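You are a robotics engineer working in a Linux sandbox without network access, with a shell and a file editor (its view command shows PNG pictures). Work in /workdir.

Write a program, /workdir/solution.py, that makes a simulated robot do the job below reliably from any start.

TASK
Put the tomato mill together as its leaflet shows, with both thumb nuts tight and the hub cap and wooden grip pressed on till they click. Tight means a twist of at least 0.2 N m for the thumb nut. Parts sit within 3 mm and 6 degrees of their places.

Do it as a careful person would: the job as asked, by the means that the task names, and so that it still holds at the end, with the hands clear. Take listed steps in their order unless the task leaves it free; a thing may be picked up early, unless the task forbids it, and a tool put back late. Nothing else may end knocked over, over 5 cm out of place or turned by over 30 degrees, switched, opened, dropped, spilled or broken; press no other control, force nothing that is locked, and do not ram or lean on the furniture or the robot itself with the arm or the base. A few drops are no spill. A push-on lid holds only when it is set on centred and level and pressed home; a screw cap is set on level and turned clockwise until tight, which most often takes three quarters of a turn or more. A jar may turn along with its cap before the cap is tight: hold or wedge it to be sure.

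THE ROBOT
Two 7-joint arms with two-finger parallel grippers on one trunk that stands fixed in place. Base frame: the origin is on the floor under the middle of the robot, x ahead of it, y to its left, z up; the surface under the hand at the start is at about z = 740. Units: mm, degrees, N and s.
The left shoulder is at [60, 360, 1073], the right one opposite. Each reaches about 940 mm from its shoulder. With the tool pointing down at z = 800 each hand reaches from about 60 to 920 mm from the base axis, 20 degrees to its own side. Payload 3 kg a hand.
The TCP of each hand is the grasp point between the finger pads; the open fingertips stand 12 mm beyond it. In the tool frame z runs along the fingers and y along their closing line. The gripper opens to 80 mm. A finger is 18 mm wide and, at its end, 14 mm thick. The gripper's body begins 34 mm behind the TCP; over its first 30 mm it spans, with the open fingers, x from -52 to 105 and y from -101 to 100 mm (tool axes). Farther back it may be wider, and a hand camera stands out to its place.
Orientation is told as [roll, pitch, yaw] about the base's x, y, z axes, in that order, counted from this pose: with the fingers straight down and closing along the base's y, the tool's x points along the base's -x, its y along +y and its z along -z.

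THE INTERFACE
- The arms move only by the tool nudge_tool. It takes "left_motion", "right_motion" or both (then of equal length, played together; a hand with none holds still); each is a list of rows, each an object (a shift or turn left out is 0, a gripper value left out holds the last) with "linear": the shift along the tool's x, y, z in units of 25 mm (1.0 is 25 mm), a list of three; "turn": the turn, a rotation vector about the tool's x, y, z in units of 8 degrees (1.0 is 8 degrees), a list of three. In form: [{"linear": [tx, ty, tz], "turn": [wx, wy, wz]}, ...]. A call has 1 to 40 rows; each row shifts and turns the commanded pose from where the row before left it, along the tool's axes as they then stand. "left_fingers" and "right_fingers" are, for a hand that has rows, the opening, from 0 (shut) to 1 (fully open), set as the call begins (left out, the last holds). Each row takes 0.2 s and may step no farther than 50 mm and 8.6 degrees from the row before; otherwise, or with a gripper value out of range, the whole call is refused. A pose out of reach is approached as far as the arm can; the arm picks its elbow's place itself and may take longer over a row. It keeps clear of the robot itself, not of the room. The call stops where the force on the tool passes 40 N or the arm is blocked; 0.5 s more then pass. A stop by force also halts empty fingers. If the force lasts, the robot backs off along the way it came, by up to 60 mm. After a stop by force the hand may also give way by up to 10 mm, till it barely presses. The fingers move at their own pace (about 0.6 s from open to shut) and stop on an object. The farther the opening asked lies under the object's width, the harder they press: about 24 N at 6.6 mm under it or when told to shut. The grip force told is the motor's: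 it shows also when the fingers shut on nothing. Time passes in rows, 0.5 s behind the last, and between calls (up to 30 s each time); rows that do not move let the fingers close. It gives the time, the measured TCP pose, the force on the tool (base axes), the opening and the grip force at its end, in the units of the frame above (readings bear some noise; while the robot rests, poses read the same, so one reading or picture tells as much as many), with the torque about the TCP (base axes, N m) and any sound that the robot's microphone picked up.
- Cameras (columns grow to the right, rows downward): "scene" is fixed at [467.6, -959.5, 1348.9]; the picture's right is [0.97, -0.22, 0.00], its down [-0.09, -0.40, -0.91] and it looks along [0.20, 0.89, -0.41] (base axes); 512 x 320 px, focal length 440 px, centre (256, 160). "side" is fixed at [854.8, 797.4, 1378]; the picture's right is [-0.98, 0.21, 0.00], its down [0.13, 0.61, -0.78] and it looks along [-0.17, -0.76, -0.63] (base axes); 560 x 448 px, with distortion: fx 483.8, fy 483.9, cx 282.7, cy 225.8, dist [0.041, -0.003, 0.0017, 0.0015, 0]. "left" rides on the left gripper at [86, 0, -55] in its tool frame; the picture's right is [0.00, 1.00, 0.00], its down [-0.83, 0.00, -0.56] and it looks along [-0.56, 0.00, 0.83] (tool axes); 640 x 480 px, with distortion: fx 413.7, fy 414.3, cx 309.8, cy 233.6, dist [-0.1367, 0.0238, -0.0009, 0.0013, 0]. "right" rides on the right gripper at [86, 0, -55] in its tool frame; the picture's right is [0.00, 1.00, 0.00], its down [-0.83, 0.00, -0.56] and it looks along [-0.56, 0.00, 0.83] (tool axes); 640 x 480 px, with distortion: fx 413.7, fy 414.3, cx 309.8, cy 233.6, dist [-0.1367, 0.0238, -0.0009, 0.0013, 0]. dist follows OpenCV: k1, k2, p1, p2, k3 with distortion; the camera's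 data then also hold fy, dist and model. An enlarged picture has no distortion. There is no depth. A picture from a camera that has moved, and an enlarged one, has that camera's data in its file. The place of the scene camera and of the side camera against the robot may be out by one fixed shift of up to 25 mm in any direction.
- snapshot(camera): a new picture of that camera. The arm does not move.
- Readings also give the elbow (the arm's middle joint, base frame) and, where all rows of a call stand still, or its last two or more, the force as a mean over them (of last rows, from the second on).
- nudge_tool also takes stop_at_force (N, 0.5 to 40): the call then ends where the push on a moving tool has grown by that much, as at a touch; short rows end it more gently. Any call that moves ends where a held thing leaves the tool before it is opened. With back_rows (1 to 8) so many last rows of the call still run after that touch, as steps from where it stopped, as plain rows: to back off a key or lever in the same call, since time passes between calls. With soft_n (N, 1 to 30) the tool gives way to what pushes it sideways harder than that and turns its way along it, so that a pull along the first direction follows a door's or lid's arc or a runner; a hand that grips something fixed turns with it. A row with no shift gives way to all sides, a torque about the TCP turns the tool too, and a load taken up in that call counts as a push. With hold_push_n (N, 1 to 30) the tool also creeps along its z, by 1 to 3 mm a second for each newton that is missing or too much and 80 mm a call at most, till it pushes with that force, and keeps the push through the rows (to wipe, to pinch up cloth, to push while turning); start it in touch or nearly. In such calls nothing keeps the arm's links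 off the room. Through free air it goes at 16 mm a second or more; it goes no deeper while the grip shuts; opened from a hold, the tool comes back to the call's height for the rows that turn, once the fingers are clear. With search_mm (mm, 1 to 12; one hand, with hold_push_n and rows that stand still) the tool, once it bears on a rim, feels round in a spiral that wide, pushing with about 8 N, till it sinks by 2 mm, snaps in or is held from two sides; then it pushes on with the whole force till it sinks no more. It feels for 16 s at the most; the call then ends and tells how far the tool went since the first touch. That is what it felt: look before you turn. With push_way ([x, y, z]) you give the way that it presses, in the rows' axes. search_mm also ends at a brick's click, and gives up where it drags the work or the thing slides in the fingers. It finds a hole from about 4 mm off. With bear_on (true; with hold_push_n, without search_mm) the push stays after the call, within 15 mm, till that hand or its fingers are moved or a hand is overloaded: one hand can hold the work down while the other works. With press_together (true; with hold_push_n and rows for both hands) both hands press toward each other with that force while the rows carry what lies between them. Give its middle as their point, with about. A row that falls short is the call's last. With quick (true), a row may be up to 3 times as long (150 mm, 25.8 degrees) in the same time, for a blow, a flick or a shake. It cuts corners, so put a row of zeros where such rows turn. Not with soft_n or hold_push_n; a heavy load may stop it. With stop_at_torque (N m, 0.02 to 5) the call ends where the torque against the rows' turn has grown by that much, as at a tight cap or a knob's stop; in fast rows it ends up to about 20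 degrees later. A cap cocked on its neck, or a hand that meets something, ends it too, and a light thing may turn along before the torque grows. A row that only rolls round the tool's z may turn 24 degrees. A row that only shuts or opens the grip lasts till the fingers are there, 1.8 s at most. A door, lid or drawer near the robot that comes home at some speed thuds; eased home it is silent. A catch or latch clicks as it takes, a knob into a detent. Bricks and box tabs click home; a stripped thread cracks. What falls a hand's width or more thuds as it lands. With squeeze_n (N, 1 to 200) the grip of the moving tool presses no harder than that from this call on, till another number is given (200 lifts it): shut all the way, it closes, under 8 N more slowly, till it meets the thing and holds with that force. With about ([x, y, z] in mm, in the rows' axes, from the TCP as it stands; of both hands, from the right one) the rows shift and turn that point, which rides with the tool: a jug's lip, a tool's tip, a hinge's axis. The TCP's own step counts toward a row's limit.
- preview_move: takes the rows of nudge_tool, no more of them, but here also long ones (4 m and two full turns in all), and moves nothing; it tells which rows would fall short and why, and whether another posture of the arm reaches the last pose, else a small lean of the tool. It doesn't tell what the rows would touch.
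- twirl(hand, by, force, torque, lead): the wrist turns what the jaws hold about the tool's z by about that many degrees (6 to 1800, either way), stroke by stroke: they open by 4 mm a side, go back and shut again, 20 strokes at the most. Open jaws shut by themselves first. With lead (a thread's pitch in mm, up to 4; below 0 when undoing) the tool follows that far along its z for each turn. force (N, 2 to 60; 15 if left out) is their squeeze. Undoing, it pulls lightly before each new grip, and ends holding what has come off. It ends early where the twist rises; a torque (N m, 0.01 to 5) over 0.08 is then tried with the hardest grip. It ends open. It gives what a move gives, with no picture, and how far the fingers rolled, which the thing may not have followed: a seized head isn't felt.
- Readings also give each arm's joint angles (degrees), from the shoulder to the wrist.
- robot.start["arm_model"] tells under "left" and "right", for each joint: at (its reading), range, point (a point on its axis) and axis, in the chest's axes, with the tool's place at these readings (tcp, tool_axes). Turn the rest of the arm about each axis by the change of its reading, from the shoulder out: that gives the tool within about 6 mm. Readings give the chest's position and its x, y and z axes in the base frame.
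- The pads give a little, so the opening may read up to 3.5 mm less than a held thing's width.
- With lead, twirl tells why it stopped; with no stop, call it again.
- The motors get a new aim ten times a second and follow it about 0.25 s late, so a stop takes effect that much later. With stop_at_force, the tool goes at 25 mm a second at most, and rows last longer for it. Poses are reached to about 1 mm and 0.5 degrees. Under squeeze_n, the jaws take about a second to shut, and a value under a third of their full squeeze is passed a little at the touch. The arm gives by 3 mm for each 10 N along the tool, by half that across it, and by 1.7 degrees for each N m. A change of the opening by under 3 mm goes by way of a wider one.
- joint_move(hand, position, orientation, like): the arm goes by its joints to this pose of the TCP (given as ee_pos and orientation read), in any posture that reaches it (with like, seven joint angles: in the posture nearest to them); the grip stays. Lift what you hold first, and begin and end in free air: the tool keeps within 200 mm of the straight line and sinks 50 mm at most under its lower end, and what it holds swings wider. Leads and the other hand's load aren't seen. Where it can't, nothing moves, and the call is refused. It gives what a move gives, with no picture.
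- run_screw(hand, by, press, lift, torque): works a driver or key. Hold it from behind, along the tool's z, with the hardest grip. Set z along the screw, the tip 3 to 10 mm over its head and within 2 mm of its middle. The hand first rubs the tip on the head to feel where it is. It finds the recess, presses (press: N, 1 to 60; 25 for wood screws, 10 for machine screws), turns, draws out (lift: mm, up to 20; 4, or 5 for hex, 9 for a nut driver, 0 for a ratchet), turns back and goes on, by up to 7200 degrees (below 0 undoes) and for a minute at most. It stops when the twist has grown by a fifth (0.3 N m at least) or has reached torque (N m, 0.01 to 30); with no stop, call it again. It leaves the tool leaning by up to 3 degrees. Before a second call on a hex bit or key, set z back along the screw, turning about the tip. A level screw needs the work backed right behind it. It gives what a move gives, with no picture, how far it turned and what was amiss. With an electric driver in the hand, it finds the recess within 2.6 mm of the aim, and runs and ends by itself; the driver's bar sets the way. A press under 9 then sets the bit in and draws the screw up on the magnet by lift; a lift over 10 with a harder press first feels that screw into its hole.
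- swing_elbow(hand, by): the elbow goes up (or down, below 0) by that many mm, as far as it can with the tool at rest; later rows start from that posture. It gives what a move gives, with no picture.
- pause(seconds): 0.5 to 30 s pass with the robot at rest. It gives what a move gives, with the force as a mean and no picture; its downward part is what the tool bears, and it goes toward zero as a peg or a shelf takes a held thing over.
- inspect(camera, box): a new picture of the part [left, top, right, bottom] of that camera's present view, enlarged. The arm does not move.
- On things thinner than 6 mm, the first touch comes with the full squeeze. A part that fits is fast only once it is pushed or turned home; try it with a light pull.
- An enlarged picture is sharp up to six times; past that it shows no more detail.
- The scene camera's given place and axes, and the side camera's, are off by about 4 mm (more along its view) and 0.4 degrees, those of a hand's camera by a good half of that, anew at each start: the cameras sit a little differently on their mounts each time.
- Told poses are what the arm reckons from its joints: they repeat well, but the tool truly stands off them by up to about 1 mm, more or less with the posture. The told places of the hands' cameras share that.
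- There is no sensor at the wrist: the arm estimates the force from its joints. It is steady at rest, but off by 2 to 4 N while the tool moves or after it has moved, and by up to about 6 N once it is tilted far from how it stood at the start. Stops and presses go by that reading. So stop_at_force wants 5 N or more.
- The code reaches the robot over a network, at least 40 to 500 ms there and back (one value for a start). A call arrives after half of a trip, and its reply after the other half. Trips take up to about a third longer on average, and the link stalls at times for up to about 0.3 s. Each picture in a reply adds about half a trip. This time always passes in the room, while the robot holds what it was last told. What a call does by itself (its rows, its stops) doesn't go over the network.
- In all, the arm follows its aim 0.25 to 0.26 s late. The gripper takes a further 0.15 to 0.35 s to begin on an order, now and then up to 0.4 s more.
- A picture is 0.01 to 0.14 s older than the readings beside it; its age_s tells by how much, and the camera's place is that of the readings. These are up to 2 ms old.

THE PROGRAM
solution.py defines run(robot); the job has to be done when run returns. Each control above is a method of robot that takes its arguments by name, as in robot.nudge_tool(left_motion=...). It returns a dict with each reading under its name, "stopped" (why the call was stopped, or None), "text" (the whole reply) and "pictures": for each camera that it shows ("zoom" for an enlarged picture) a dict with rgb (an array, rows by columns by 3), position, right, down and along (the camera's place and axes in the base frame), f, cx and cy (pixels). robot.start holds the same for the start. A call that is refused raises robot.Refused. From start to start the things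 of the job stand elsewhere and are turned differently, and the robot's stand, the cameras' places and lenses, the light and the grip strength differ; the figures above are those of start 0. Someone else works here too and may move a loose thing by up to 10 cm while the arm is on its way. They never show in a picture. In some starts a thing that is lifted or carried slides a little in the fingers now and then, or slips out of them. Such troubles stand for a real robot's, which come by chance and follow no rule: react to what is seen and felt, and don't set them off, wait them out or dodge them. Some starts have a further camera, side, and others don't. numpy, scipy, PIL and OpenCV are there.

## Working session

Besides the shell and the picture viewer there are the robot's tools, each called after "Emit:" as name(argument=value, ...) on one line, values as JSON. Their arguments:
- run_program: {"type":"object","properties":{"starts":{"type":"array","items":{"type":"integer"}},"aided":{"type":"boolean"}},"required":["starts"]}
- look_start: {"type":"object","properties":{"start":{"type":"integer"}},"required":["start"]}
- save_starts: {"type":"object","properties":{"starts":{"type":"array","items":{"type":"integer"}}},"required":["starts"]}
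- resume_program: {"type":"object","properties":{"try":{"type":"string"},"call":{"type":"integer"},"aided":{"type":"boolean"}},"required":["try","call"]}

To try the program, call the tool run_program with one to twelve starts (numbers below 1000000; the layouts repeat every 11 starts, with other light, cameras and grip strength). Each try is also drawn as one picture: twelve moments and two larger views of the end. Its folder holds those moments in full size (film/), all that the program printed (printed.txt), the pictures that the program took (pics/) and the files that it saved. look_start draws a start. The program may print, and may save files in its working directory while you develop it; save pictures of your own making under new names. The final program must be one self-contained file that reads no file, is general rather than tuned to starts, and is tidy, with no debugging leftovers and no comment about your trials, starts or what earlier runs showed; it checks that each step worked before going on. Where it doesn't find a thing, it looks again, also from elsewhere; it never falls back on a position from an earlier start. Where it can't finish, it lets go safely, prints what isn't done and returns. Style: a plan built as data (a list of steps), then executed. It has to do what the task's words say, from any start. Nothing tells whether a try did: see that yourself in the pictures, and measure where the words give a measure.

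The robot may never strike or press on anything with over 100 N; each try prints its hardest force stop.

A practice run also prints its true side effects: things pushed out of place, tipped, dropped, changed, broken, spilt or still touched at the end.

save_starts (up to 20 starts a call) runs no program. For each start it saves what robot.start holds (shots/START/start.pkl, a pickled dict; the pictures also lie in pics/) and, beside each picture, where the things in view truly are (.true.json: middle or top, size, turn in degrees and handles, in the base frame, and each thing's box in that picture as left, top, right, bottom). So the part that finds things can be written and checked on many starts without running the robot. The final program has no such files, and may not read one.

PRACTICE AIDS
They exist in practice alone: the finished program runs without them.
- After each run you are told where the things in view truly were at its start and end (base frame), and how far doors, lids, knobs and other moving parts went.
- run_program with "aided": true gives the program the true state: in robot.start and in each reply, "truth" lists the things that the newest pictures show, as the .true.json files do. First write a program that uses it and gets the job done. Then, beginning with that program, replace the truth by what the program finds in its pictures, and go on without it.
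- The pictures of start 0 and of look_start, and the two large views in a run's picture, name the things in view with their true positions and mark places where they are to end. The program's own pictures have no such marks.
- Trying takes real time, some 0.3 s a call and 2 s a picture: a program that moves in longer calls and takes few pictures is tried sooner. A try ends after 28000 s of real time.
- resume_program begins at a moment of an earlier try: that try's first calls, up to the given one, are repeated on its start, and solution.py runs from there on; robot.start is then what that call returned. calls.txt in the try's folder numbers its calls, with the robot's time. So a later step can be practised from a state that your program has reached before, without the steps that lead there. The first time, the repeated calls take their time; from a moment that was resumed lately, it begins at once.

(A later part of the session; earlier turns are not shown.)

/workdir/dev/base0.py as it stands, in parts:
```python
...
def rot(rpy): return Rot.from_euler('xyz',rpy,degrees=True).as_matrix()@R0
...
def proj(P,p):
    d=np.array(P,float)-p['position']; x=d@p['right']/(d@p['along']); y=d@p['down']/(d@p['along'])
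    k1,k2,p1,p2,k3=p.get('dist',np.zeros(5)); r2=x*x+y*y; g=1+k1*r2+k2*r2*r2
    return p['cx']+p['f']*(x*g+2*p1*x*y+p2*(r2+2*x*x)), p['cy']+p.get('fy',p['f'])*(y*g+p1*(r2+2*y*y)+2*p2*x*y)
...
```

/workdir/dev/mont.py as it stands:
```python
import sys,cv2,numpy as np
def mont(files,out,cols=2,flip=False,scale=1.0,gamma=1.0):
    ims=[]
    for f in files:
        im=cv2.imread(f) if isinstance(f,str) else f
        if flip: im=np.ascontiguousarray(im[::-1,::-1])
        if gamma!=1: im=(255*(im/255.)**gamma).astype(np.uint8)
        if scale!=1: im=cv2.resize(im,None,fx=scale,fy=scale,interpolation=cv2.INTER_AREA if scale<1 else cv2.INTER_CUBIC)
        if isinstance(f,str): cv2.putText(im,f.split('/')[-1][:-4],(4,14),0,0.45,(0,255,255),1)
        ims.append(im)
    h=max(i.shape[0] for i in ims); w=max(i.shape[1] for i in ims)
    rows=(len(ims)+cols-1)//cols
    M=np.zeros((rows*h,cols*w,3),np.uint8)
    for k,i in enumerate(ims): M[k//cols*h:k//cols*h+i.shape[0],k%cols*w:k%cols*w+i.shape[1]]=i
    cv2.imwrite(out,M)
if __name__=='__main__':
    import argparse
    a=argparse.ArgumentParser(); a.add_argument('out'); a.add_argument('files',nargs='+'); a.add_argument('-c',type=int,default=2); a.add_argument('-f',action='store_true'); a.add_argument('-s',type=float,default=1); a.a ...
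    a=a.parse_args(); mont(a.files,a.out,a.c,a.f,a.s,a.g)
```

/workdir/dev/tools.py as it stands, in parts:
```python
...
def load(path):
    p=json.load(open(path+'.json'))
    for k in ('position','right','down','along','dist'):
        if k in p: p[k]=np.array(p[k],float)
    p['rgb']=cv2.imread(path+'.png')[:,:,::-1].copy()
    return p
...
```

View /workdir/v/a.png

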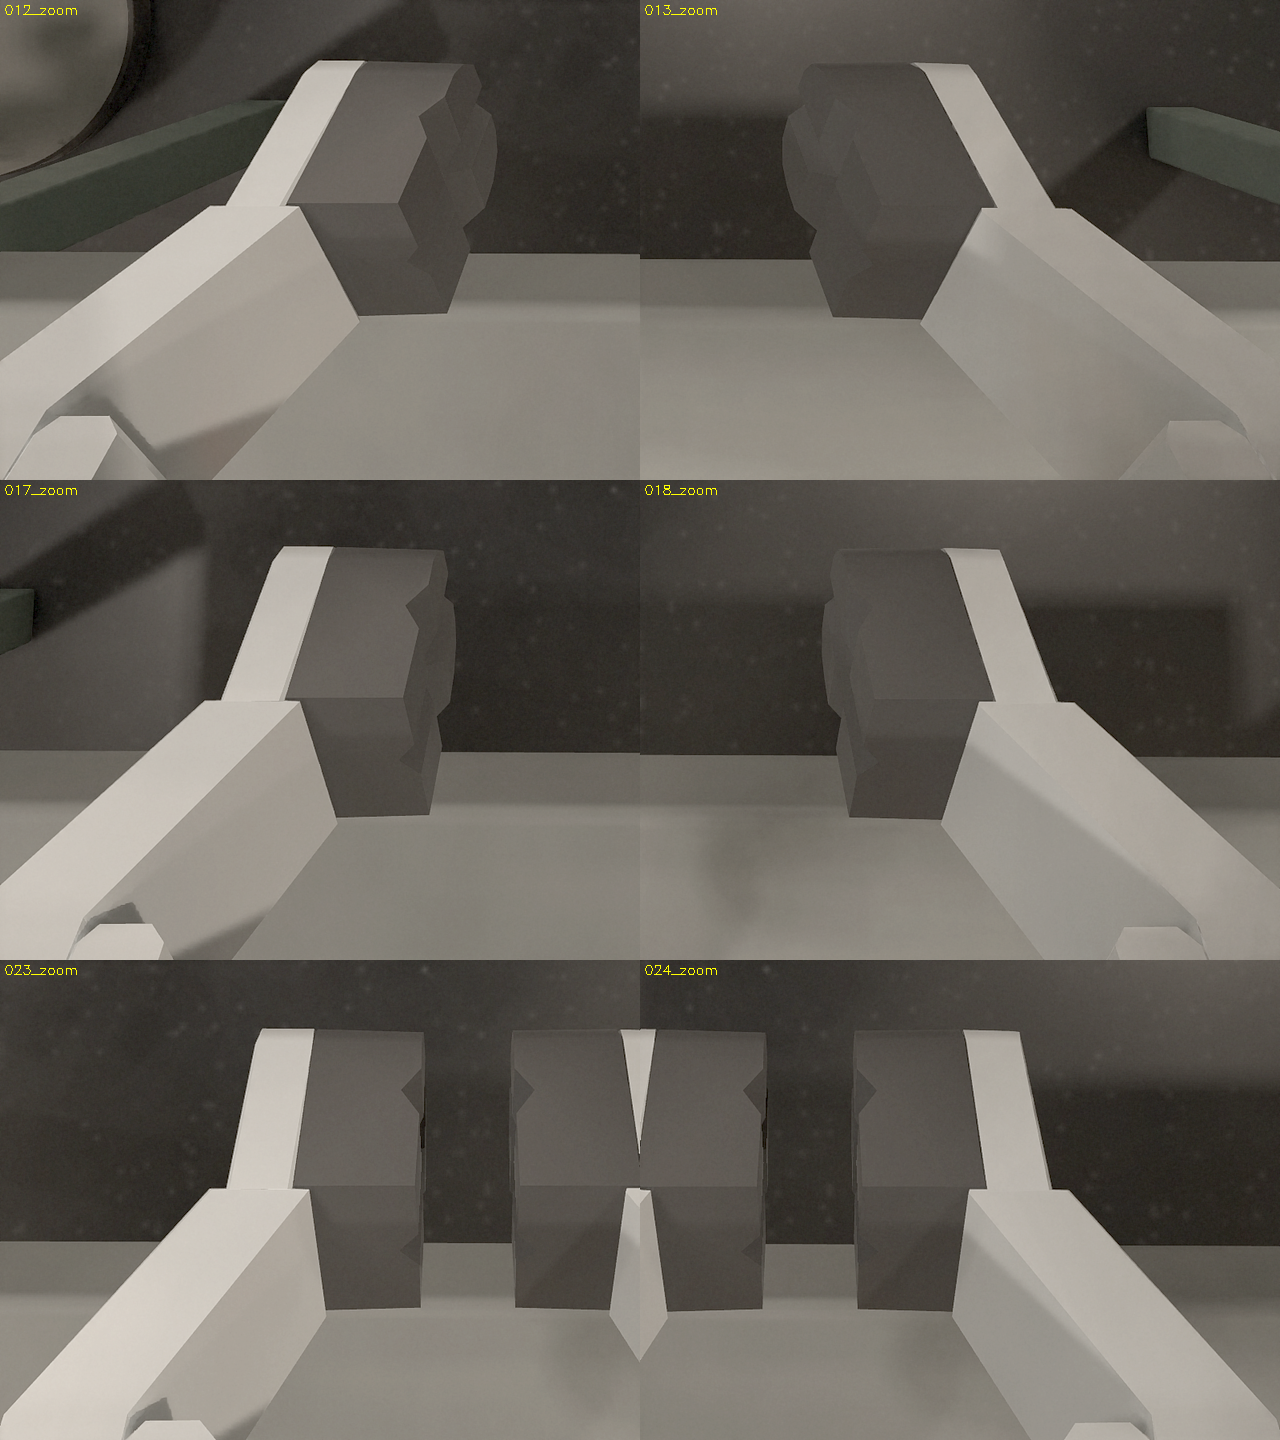

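View /workdir/v/b.png

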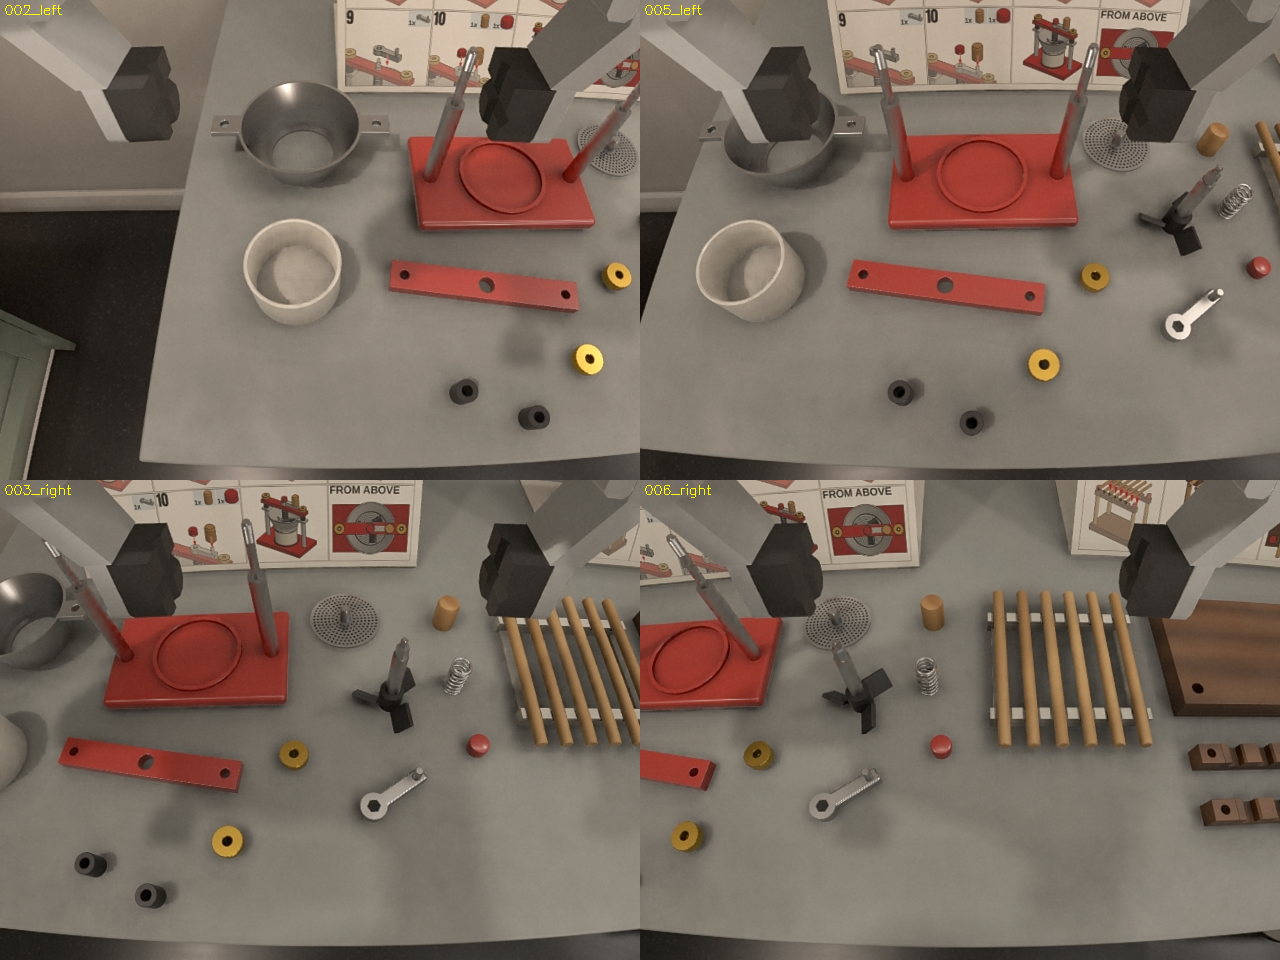

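```bash
cd /workdir && python3 - <<'E'
import sys,pickle; sys.path.insert(0,'dev')
from tools import *
from base0 import rot
np.set_printoptions(precision=3,suppress=True,linewidth=150)
for i in range(6):
    s=pickle.load(open(f'shots/{i}/start.pkl','rb'))
    for h in ('left','right'):
        p=s['pictures'][h]; R=rot(s[h+'_orientation'])
        print(i,h,R.T@(p['position']-s[h+'_ee_pos']),R.T@p['along'],R.T@p['right'],p['cx'],p['cy'])
import re
for st in (0,1,2):
  d=f'runs/008_start{st}/'
  L=[list(map(float,re.findall(r'-?\d+\.\d+',l))) for l in open(d+'printed.txt')][:2]
  fl=sorted(glob.glob(d+'pics/*left.json'))[1:3]; fr=sorted(glob.glob(d+'pics/*right.json'))[1:3]
  for k in range(2):
    for f,o in ((fl[k],0),(fr[k],6)):
        p=load(f[:-5]); R=rot(L[k][o+3:o+6]); print(st,f[-12:],R.T@(p['position']-L[k][o:o+3]),R.T@p['along'])
# pixel convention: raw against zoom
for a,b in (('011_right','012_zoom'),('011_right','013_zoom'),('022_right','023_zoom')):
    r=load('runs/008_start0/pics/'+a); z=load('runs/008_start0/pics/'+b)
    U,V=np.meshgrid(np.arange(640.),np.arange(480.))
    d=z['along']+((U-z['cx'])/z['f'])[...,None]*z['right']+((V-z['cy'])/z['f'])[...,None]*z['down']
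    r2=dict(z); r2.update({k:r[k] for k in ('f','fy','cx','cy','dist')})
    uv=proj(z['position']+100*d,r2).astype(np.float32)
    w=cv2.remap(r['rgb'],uv[...,0],uv[...,1],cv2.INTER_CUBIC)
    g=lambda im:cv2.GaussianBlur(im.mean(2).astype(np.float32),(0,0),3)[20:420,20:620]
    M=np.eye(2,3,dtype=np.float32); cc,M=cv2.findTransformECC(g(z['rgb']),g(w),M,cv2.MOTION_TRANSLATION)
    print('zoom',z['f']/r['f'],'shift in zoom px',M[:,2],cc)
E
```

```text
0 left [ 85.5   0.7 -54.3] [-0.562  0.001  0.827] [ 0.001  1.    -0.   ] 309.8 233.6
0 right [ 85.5   0.4 -53.1] [-0.563  0.001  0.827] [ 0.001  1.    -0.   ] 309.8 233.6
1 left [ 86.2  -0.5 -54.2] [-0.562 -0.001  0.827] [-0.001  1.    -0.   ] 309.8 233.6
1 right [ 85.8  -0.2 -53.5] [-0.561 -0.     0.828] [-0.001  1.    -0.   ] 309.8 233.6
2 left [ 86.299   0.207 -54.   ] [-0.562  0.     0.827] [0.001 1.    0.001] 309.8 233.6
2 right [ 85.814   0.107 -53.3  ] [-0.563  0.     0.827] [0.001 1.    0.   ] 309.8 233.6
3 left [ 85.2  -0.9 -54. ] [-0.563  0.     0.826] [-0.001  1.    -0.001] 309.8 233.6
3 right [ 85.4    -0.049 -53.   ] [-0.562  0.     0.827] [-0.     1.    -0.001] 309.8 233.6
4 left [ 86.206  -0.649 -54.551] [-0.561  0.002  0.828] [ 0.001  1.    -0.001] 309.8 233.6
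4 right [ 85.7    0.05 -53.4 ] [-0.561  0.     0.828] [0.001 1.    0.   ] 309.8 233.6
5 left [ 85.602   1.046 -54.398] [-0.562  0.     0.827] [0.001 1.    0.   ] 309.8 233.6
5 right [ 85.6   0.5 -53. ] [-0.562  0.001  0.827] [ 0.     1.    -0.001] 309.8 233.6
0 02_left.json [ 85.679   1.075 -54.034] [-0.564  0.001  0.826]
0 3_right.json [ 85.567   0.185 -53.413] [-0.564  0.003  0.826]
0 05_left.json [ 85.713  -0.102 -54.23 ] [-0.563 -0.001  0.827]
0 6_right.json [ 85.035  -0.107 -53.319] [-0.563 -0.003  0.826]
1 02_left.json [ 86.324  -0.169 -54.38 ] [-0.564  0.001  0.826]
1 3_right.json [ 85.905  -0.258 -53.666] [-0.562  0.003  0.827]
1 05_left.json [ 86.061  -0.57  -54.05 ] [-0.562  0.     0.827]
1 6_right.json [ 85.651  -0.035 -53.298] [-0.562 -0.     0.827]
2 02_left.json [ 86.296  -0.557 -53.473] [-0.561 -0.     0.828]
2 3_right.json [ 85.978  -0.205 -52.747] [-0.564  0.003  0.825]
2 05_left.json [ 86.483   0.466 -53.879] [-0.563 -0.003  0.826]
2 6_right.json [ 84.802   0.395 -53.183] [-0.561 -0.004  0.828]
zoom 2.4491177181532513 shift in zoom px [-0.253 -1.285] 0.9956799858661585
zoom 2.4757070340826686 shift in zoom px [-0.945 -1.324] 0.9982004617879696
zoom 2.702924824752236 shift in zoom px [-0.929 -1.2  ] 0.999279319006827
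```

```bash
cd /workdir; ls; ls dev v runs | head -100; cat dev/base0.py; cat dev/tools.py; cat dev/mont.py
```

```text
dev
pics
runs
shots
solution.py
start0
v
dev:
base0.py
mont.py
tools.py

runs:
002_start0
003_start0
004_start0
005_start0
006_start0
007_start0
008_start0
008_start1
008_start10
008_start13
008_start2
008_start3
008_start4
008_start5
008_start6
008_start7
008_start8
008_start9

v:
a.png
b.png
c.png
import numpy as np, cv2, pickle
from scipy.spatial.transform import Rotation as Rot
R0=np.diag([-1.,1.,-1.])
def rot(rpy): return Rot.from_euler('xyz',rpy,degrees=True).as_matrix()@R0
class Arm:
    def __init__(s,robot):
        s.r=robot; s.last=robot.start; s.cmd={h:s.pose(h) for h in ('left','right')}
    def pose(s,h): return np.array(s.last[h+'_ee_pos'],float), rot(s.last[h+'_orientation'])
    def rows(s,h,p1,R1,step=45,astep=8):
        p,R=s.cmd[h]; p1=np.array(p1,float)
        w=Rot.from_matrix(R.T@R1).as_rotvec()
        n=int(max(1,np.ceil(np.linalg.norm(p1-p)/step),np.ceil(np.degrees(np.linalg.norm(w))/astep)))
        out=[]
        for i in range(n):
            Ri=R@Rot.from_rotvec(w*i/n).as_matrix()
            out.append({'linear':(Ri.T@(p1-p)/n/25).tolist(),'turn':(np.degrees(w)/n/8).tolist()})
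        return out
    def go(s,h,p1,rpy,fingers=None,step=45,**k):
        R1=rot(rpy) if np.shape(rpy)==(3,) else rpy
        rows=s.rows(h,p1,R1,step)
        for i in range(0,len(rows),40):
            a={h+'_motion':rows[i:i+40]}
            if fingers is not None: a[h+'_fingers']=fingers
            s.last=s.r.nudge_tool(**a,**k)
        s.cmd[h]=s.pose(h) if s.last['stopped'] else (np.array(p1,float),R1)
        print(h,'->',np.round(p1,1),'| at',s.last[h+'_ee_pos'],s.last[h+'_orientation'],s.last['stopped'],'F',s.last[h+'_force'],'w',s.last[h+'_width'],'t',s.last['time_s'])
        return s.last
def proj(P,p):
    d=np.array(P,float)-p['position']; x=d@p['right']/(d@p['along']); y=d@p['down']/(d@p['along'])
    k1,k2,p1,p2,k3=p.get('dist',np.zeros(5)); r2=x*x+y*y; g=1+k1*r2+k2*r2*r2
    return p['cx']+p['f']*(x*g+2*p1*x*y+p2*(r2+2*x*x)), p['cy']+p.get('fy',p['f'])*(y*g+p1*(r2+2*y*y)+2*p2*x*y)
def aim(target,rpy,dist):
    R=rot(rpy); return np.array(target,float)-dist*R@np.array([-0.562,0,0.827])-R@np.array([86,0,-55.])
def zoom(robot,h,pic,P,size):
    u,v=proj(P,pic); d=(np.array(P)-pic['position'])@pic['along']; s=max(40,size/2*pic['f']/d)
    box=[int(max(0,u-s*4/3)),int(max(0,v-s)),int(min(640,u+s*4/3)),int(min(480,v+s))]
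    return robot.inspect(camera=h,box=box)
def Rz(a): return Rot.from_euler('z',a,degrees=True).as_matrix()
def lean(yaw,tilt,az):
    """tool at this yaw, fingers tipped by tilt towards azimuth az"""
    ax=np.array([np.sin(np.radians(az)),-np.cos(np.radians(az)),0])
    return Rot.from_rotvec(ax*np.radians(tilt)).as_matrix()@Rz(yaw)@R0
def u(a): return np.array([np.cos(np.radians(a)),np.sin(np.radians(a)),0])
def at(p,z): return np.array([p[0],p[1],z],float)
def truth(robot,name,cam='side'):
    T=robot.snapshot(camera=cam)['truth']
    out=[t for t in T if t['name']==name]
    print('TRUTH',[(t['name'],t['centre'],t['yaw'],t['tilt'],t['foot_top_z']) for t in out]); return out
import json,cv2,numpy as np,sys,glob
sys.path.insert(0,'/workdir/dev')
from mont import mont
def load(path):
    p=json.load(open(path+'.json'))
    for k in ('position','right','down','along','dist'):
        if k in p: p[k]=np.array(p[k],float)
    p['rgb']=cv2.imread(path+'.png')[:,:,::-1].copy()
    return p
def proj(P,p):
    d=np.asarray(P,float)-p['position']; z=d@p['along']; x=d@p['right']/z; y=d@p['down']/z
    k1,k2,p1,p2,k3=p.get('dist',np.zeros(5)); r2=x*x+y*y; g=1+k1*r2+k2*r2*r2
    return np.stack([p['cx']+p['f']*(x*g+2*p1*x*y+p2*(r2+2*x*x)), p['cy']+p.get('fy',p['f'])*(y*g+p1*(r2+2*y*y)+2*p2*x*y)],-1)
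def plane(p,o,ex,ey,xr,yr,s=8,grid=5,gamma=0.8):
    o,ex,ey=map(lambda v:np.array(v,float),(o,ex,ey))
    X,Y=np.meshgrid(np.arange(xr[0],xr[1],1/s),np.arange(yr[1],yr[0],-1/s))
    uv=proj(o+X[...,None]*ex+Y[...,None]*ey,p).astype(np.float32)
    im=cv2.remap(p['rgb'],uv[...,0],uv[...,1],cv2.INTER_CUBIC)[:,:,::-1].copy()
    im=(255*(im/255.)**gamma).astype(np.uint8)
    if grid:
        ov=im.copy()
        for x in range(int(np.ceil(xr[0]/grid))*grid,int(xr[1])+1,grid):
            u=int(round((x-xr[0])*s)); cv2.line(ov,(u,0),(u,im.shape[0]),(255,255,0),1)
        for y in range(int(np.ceil(yr[0]/grid))*grid,int(yr[1])+1,grid):
            v=int(round((yr[1]-y)*s)); cv2.line(ov,(0,v),(im.shape[1],v),(255,255,0),1)
        im=cv2.addWeighted(im,0.7,ov,0.3,0)
        for x in range(int(np.ceil(xr[0]/grid))*grid,int(xr[1])+1,grid):
            cv2.putText(im,str(x),(int((x-xr[0])*s)-8,12),0,0.38,(0,255,255),1)
        for y in range(int(np.ceil(yr[0]/grid))*grid,int(yr[1])+1,grid):
            cv2.putText(im,str(y),(0,int((yr[1]-y)*s)+4),0,0.38,(0,255,255),1)
    return im
def side(p,c,xr,zr,s=8,grid=5,z0=740):
    d=np.array([c[0],c[1],0.])-p['position']; d[2]=0; d/=np.linalg.norm(d)
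    return plane(p,[c[0],c[1],z0],np.cross(d,[0,0,1]),[0,0,1],xr,zr,s,grid)
def top(p,c,z,yaw,xr,yr,s=8,grid=5):
    a=np.radians(yaw); return plane(p,[c[0],c[1],z],[np.cos(a),np.sin(a),0],[-np.sin(a),np.cos(a),0],xr,yr,s,grid)
import sys,cv2,numpy as np
def mont(files,out,cols=2,flip=False,scale=1.0,gamma=1.0):
    ims=[]
    for f in files:
        im=cv2.imread(f) if isinstance(f,str) else f
        if flip: im=np.ascontiguousarray(im[::-1,::-1])
        if gamma!=1: im=(255*(im/255.)**gamma).astype(np.uint8)
        if scale!=1: im=cv2.resize(im,None,fx=scale,fy=scale,interpolation=cv2.INTER_AREA if scale<1 else cv2.INTER_CUBIC)
        if isinstance(f,str): cv2.putText(im,f.split('/')[-1][:-4],(4,14),0,0.45,(0,255,255),1)
        ims.append(im)
    h=max(i.shape[0] for i in ims); w=max(i.shape[1] for i in ims)
    rows=(len(ims)+cols-1)//cols
    M=np.zeros((rows*h,cols*w,3),np.uint8)
    for k,i in enumerate(ims): M[k//cols*h:k//cols*h+i.shape[0],k%cols*w:k%cols*w+i.shape[1]]=i
    cv2.imwrite(out,M)
if __name__=='__main__':
    import argparse
    a=argparse.ArgumentParser(); a.add_argument('out'); a.add_argument('files',nargs='+'); a.add_argument('-c',type=int,default=2); a.add_argument('-f',action='store_true'); a.add_argument('-s',type=float,default=1); a.add_argument('-g',type=float,default=1)
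    a=a.parse_args(); mont(a.files,a.out,a.c,a.f,a.s,a.g)
```

```bash
cd /workdir; ls runs/008_start0 runs/008_start0/pics runs/007_start0 runs/007_start0/pics runs/004_start0/pics; cat runs/008_start0/pics/*left*.json | head -60; cat solution.py | tail -60
```

```text
runs/004_start0/pics:
000_left.json
000_left.png
000_right.json
000_right.png
000_scene.json
000_scene.png
000_side.json
000_side.png
002_right.json
002_right.png
003_zoom.json
003_zoom.png
004_zoom.json
004_zoom.png
005_zoom.json
005_zoom.png
006_zoom.json
006_zoom.png
007_zoom.json
007_zoom.png
008_zoom.json
008_zoom.png
010_right.json
010_right.png
011_zoom.json
011_zoom.png
012_zoom.json
012_zoom.png
013_zoom.json
013_zoom.png
014_zoom.json
014_zoom.png
018_right.json
018_right.png
019_zoom.json
019_zoom.png
020_zoom.json
020_zoom.png
021_zoom.json
021_zoom.png
022_zoom.json
022_zoom.png
023_zoom.json
023_zoom.png
024_zoom.json
024_zoom.png
025_zoom.json
025_zoom.png
026_zoom.json
026_zoom.png
027_zoom.json
027_zoom.png
031_left.json
031_left.png
032_zoom.json
032_zoom.png
033_zoom.json
033_zoom.png
034_zoom.json
034_zoom.png
035_zoom.json
035_zoom.png
037_left.json
037_left.png
038_zoom.json
038_zoom.png
039_zoom.json
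039_zoom.png
043_left.json
043_left.png
044_zoom.json
044_zoom.png
045_zoom.json
045_zoom.png
047_zoom.json
047_zoom.png
048_zoom.json
048_zoom.png
049_zoom.json
049_zoom.png
054_right.json
054_right.png
056_right.json
056_right.png

runs/007_start0:
calls.txt
film
film.png
pics
printed.txt
solution.py

runs/007_start0/pics:
000_left.json
000_left.png
000_right.json
000_right.png
000_scene.json
000_scene.png
000_side.json
000_side.png
003_left.json
003_left.png
008_left.json
008_left.png
019_left.json
019_left.png
034_side.json
034_side.png
037_left.json
037_left.png
042_left.json
042_left.png
043_side.json
043_side.png
050_left.json
050_left.png
054_side.json
054_side.png
059_left.json
059_left.png
063_side.json
063_side.png
065_left.json
065_left.png
066_side.json
066_side.png
071_left.json
071_left.png
072_side.json
072_side.png
073_side.json
073_side.png
075_right.json
075_right.png
078_left.json
078_left.png
079_right.json
079_right.png
081_left.json
081_left.png
082_right.json
082_right.png
083_side.json
083_side.png
088_side.json
088_side.png

runs/008_start0:
calls.txt
film
film.png
pics
printed.txt
solution.py

runs/008_start0/pics:
000_left.json
000_left.png
000_right.json
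000_right.png
000_scene.json
000_scene.png
000_side.json
000_side.png
002_left.json
002_left.png
003_right.json
003_right.png
005_left.json
005_left.png
006_right.json
006_right.png
011_right.json
011_right.png
012_zoom.json
012_zoom.png
013_zoom.json
013_zoom.png
016_right.json
016_right.png
017_zoom.json
017_zoom.png
018_zoom.json
018_zoom.png
022_right.json
022_right.png
023_zoom.json
023_zoom.png
024_zoom.json
024_zoom.png
{"position": [485.9, 195.4, 1102.6], "right": [-0.0013, 1.0, 0.0003], "down": [0.8269, 0.0009, 0.5624], "along": [0.5624, 0.001, -0.8269], "f": 413.7, "cx": 309.8, "cy": 233.6, "fy": 414.3, "dist": [-0.1367, 0.0238, -0.0009, 0.0013, 0], "model": "radial", "age_s": 0.019}{"position": [562.6, 300.9, 1105.6], "right": [-0.004, 1.0, -0.0011], "down": [0.898, 0.004, 0.44], "along": [0.44, 0.0007, -0.898], "f": 413.7, "cx": 309.8, "cy": 233.6, "fy": 414.3, "dist": [-0.1367, 0.0238, -0.0009, 0.0013, 0], "model": "radial", "age_s": 0.034}{"position": [563.2, 130.2, 1106.0], "right": [-0.0039, 1.0, 0.0006], "down": [0.8985, 0.0032, 0.439], "along": [0.439, 0.0023, -0.8985], "f": 413.7, "cx": 309.8, "cy": 233.6, "fy": 414.3, "dist": [-0.1367, 0.0238, -0.0009, 0.0013, 0], "model": "radial", "age_s": 0.027}        s.r=robot; s.last=robot.start; s.cmd={h:s.pose(h) for h in ('left','right')}
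    def pose(s,h): return np.array(s.last[h+'_ee_pos'],float), rot(s.last[h+'_orientation'])
    def rows(s,h,p1,R1,step=45,astep=8):
        p,R=s.cmd[h]; p1=np.array(p1,float)
        w=Rot.from_matrix(R.T@R1).as_rotvec()
        n=int(max(1,np.ceil(np.linalg.norm(p1-p)/step),np.ceil(np.degrees(np.linalg.norm(w))/astep)))
        out=[]
        for i in range(n):
            Ri=R@Rot.from_rotvec(w*i/n).as_matrix()
            out.append({'linear':(Ri.T@(p1-p)/n/25).tolist(),'turn':(np.degrees(w)/n/8).tolist()})
        return out
    def go(s,h,p1,rpy,fingers=None,step=45,**k):
        R1=rot(rpy) if np.shape(rpy)==(3,) else rpy
        rows=s.rows(h,p1,R1,step)
        for i in range(0,len(rows),40):
            a={h+'_motion':rows[i:i+40]}
            if fingers is not None: a[h+'_fingers']=fingers
            s.last=s.r.nudge_tool(**a,**k)
        s.cmd[h]=s.pose(h) if s.last['stopped'] else (np.array(p1,float),R1)
        print(h,'->',np.round(p1,1),'| at',s.last[h+'_ee_pos'],s.last[h+'_orientation'],s.last['stopped'],'F',s.last[h+'_force'],'w',s.last[h+'_width'],'t',s.last['time_s'])
        return s.last
def proj(P,p):
    d=np.array(P,float)-p['position']; x=d@p['right']/(d@p['along']); y=d@p['down']/(d@p['along'])
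    k1,k2,p1,p2,k3=p.get('dist',np.zeros(5)); r2=x*x+y*y; g=1+k1*r2+k2*r2*r2
    return p['cx']+p['f']*(x*g+2*p1*x*y+p2*(r2+2*x*x)), p['cy']+p.get('fy',p['f'])*(y*g+p1*(r2+2*y*y)+2*p2*x*y)
def aim(target,rpy,dist):
    R=rot(rpy); return np.array(target,float)-dist*R@np.array([-0.562,0,0.827])-R@np.array([86,0,-55.])
def zoom(robot,h,pic,P,size):
    u,v=proj(P,pic); d=(np.array(P)-pic['position'])@pic['along']; s=max(40,size/2*pic['f']/d)
    box=[int(max(0,u-s*4/3)),int(max(0,v-s)),int(min(640,u+s*4/3)),int(min(480,v+s))]
    return robot.inspect(camera=h,box=box)
def Rz(a): return Rot.from_euler('z',a,degrees=True).as_matrix()
def lean(yaw,tilt,az):
    """tool at this yaw, fingers tipped by tilt towards azimuth az"""
    ax=np.array([np.sin(np.radians(az)),-np.cos(np.radians(az)),0])
    return Rot.from_rotvec(ax*np.radians(tilt)).as_matrix()@Rz(yaw)@R0
def u(a): return np.array([np.cos(np.radians(a)),np.sin(np.radians(a)),0])
def at(p,z): return np.array([p[0],p[1],z],float)
def truth(robot,name,cam='side'):
    T=robot.snapshot(camera=cam)['truth']
    out=[t for t in T if t['name']==name]
    print('TRUTH',[(t['name'],t['centre'],t['yaw'],t['tilt'],t['foot_top_z']) for t in out]); return out
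def run(robot):
    a=Arm(robot)
    R=rot([0,8,0])
    for yl,yr in ((300,-20),(130,-190)):
        rl=a.rows('left',[640,yl,1040],R); rr=a.rows('right',[640,yr,1040],R)
        n=max(len(rl),len(rr)); rl+=[{}]*(n-len(rl)); rr+=[{}]*(n-len(rr))
        r=robot.nudge_tool(left_motion=rl,right_motion=rr)
        a.cmd={'left':(np.array([640.,yl,1040]),R),'right':(np.array([640.,yr,1040]),R)}
        print(r['left_ee_pos'],r['left_orientation'],r['right_ee_pos'],r['right_orientation'],r['stopped'])
        robot.snapshot(camera='left'); robot.snapshot(camera='right')
    if abs(robot.start['left_ee_pos'][0]-571.4)<0.2:
        a.go('right',[500,-250,830],[0,40,0])
        for w in (1,0.5,0.1):
            a.go('right',[500,-250,830],[0,40,0],w); a.go('right',[500,-250,830],[0,40,0],w)
            robot.snapshot(camera='right')
            for s in (-1,1):
                u0=310+s*(w*40+8)*4.2
                robot.inspect(camera='right',box=[int(u0-106),320,int(u0+106),479])
```

```bash
cd /workdir; python3 dev/mont.py v/a.png runs/008_start0/pics/002_left.png runs/008_start0/pics/005_left.png runs/008_start0/pics/003_right.png runs/008_start0/pics/006_right.png -c 2 -f; cat shots/0/pics/000_left.true.json 2>/dev/null | head -c 3000; ls shots/0 shots/0/pics
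```

```text
{"time_s": 0.0, "things": [{"name": "mill stand", "centre": [819.0, 119.0, 828.0], "size": [190.0, 115.0, 176.0], "yaw": -89.0, "tilt": 0, "foot_top_z": [740.0, 916.0], "box": [151, 254, 326, 430]}, {"name": "catch cup", "centre": [705.0, 332.0, 766.0], "size": [82.0, 82.0, 52.0], "yaw": -82.0, "tilt": 0, "foot_top_z": [740.0, 792.0], "box": [403, 175, 499, 272]}, {"name": "mill bowl", "centre": [860.0, 332.0, 765.0], "size": [182.0, 126.0, 50.0], "yaw": -90.0, "tilt": 0, "foot_top_z": [740.0, 790.0], "box": [348, 288, 506, 380]}, {"name": "sieve disc", "centre": [878.0, -37.0, 750.0], "size": [80.0, 80.0, 21.0], "yaw": -85.0, "tilt": 0, "foot_top_z": [740.0, 761.0], "box": [100, 301, 162, 343]}, {"name": "paddle spindle", "centre": [768.0, -77.0, 791.0], "size": [71.0, 68.0, 102.0], "yaw": -83.0, "tilt": 0, "foot_top_z": [740.0, 842.0], "box": [26, 233, 105, 325]}, {"name": "steel spring", "centre": [789.0, -148.0, 760.0], "size": [21.0, 21.0, 41.0], "yaw": -71.0, "tilt": 0, "foot_top_z": [740.0, 781.0], "box": [2, 262, 38, 298]}, {"name": "bridge bar", "centre": [700.0, 154.0, 746.0], "size": [182.0, 28.0, 12.0], "yaw": -98.0, "tilt": 0, "foot_top_z": [740.0, 752.0], "box": [177, 181, 361, 232]}, {"name": "spacer sleeve", "centre": [580.0, 129.0, 751.0], "size": [19.0, 19.0, 22.0], "yaw": -86.0, "tilt": 0, "foot_top_z": [740.0, 762.0], "box": [219, 75, 245, 104]}, {"name": "spacer sleeve", "centre": [604.0, 188.0, 751.0], "size": [19.0, 19.0, 22.0], "yaw": -55.0, "tilt": 0, "foot_top_z": [740.0, 762.0], "box": [290, 101, 313, 130]}, {"name": "crank arm", "centre": [672.0, -78.0, 754.0], "size": [68.0, 25.0, 28.0], "yaw": -56.0, "tilt": 0, "foot_top_z": [740.0, 768.0], "box": [18, 160, 72, 210]}, {"name": "thumb nut", "centre": [628.0, 68.0, 747.0], "size":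 [27.0, 27.0, 14.0], "yaw": -33.0, "tilt": 0, "foot_top_z": [740.0, 754.0], "box": [156, 126, 188, 158]}, {"name": "thumb nut", "centre": [709.0, 14.0, 747.0], "size": [27.0, 27.0, 14.0], "yaw": -19.0, "tilt": 0, "foot_top_z": [740.0, 754.0], "box": [120, 203, 149, 230]}, {"name": "hub cap", "centre": [719.0, -163.0, 747.0], "size": [21.0, 21.0, 14.0], "yaw": -124.0, "tilt": 0, "foot_top_z": [740.0, 754.0], "box": [-19, 213, 4, 234]}, {"name": "wooden grip", "centre": [876.0, -149.0, 758.0], "size": [25.0, 25.0, 36.0], "yaw": -91.0, "tilt": 0, "foot_top_z": [740.0, 776.0], "box": [31, 312, 62, 345]}, {"name": "drying rod", "centre": [810.0, -222.0, 758.0], "size": [12.0, 190.0, 12.0], "yaw": -90.0, "tilt": 0, "foot_top_z": [752.0, 764.0], "box": [-34, 261, 12, 345]}, {"name": "drying rod", "centre": [810.0, -249.0, 758.0], "size": [12.0, 190.0, 12.0], "yaw": -90.0, "tilt": 0, "foot_top_z": [752.0, 764.0], "box": [-33, 293, -5, 343]}]}shots/0:
pics
start.pkl

shots/0/pics:
000_left.json
000_left.png
000_left.true.json
000_right.json
000_right.png
000_right.true.json
000_scene.json
000_scene.png
000_scene.true.json
000_side.json
000_side.png
000_side.true.json
```

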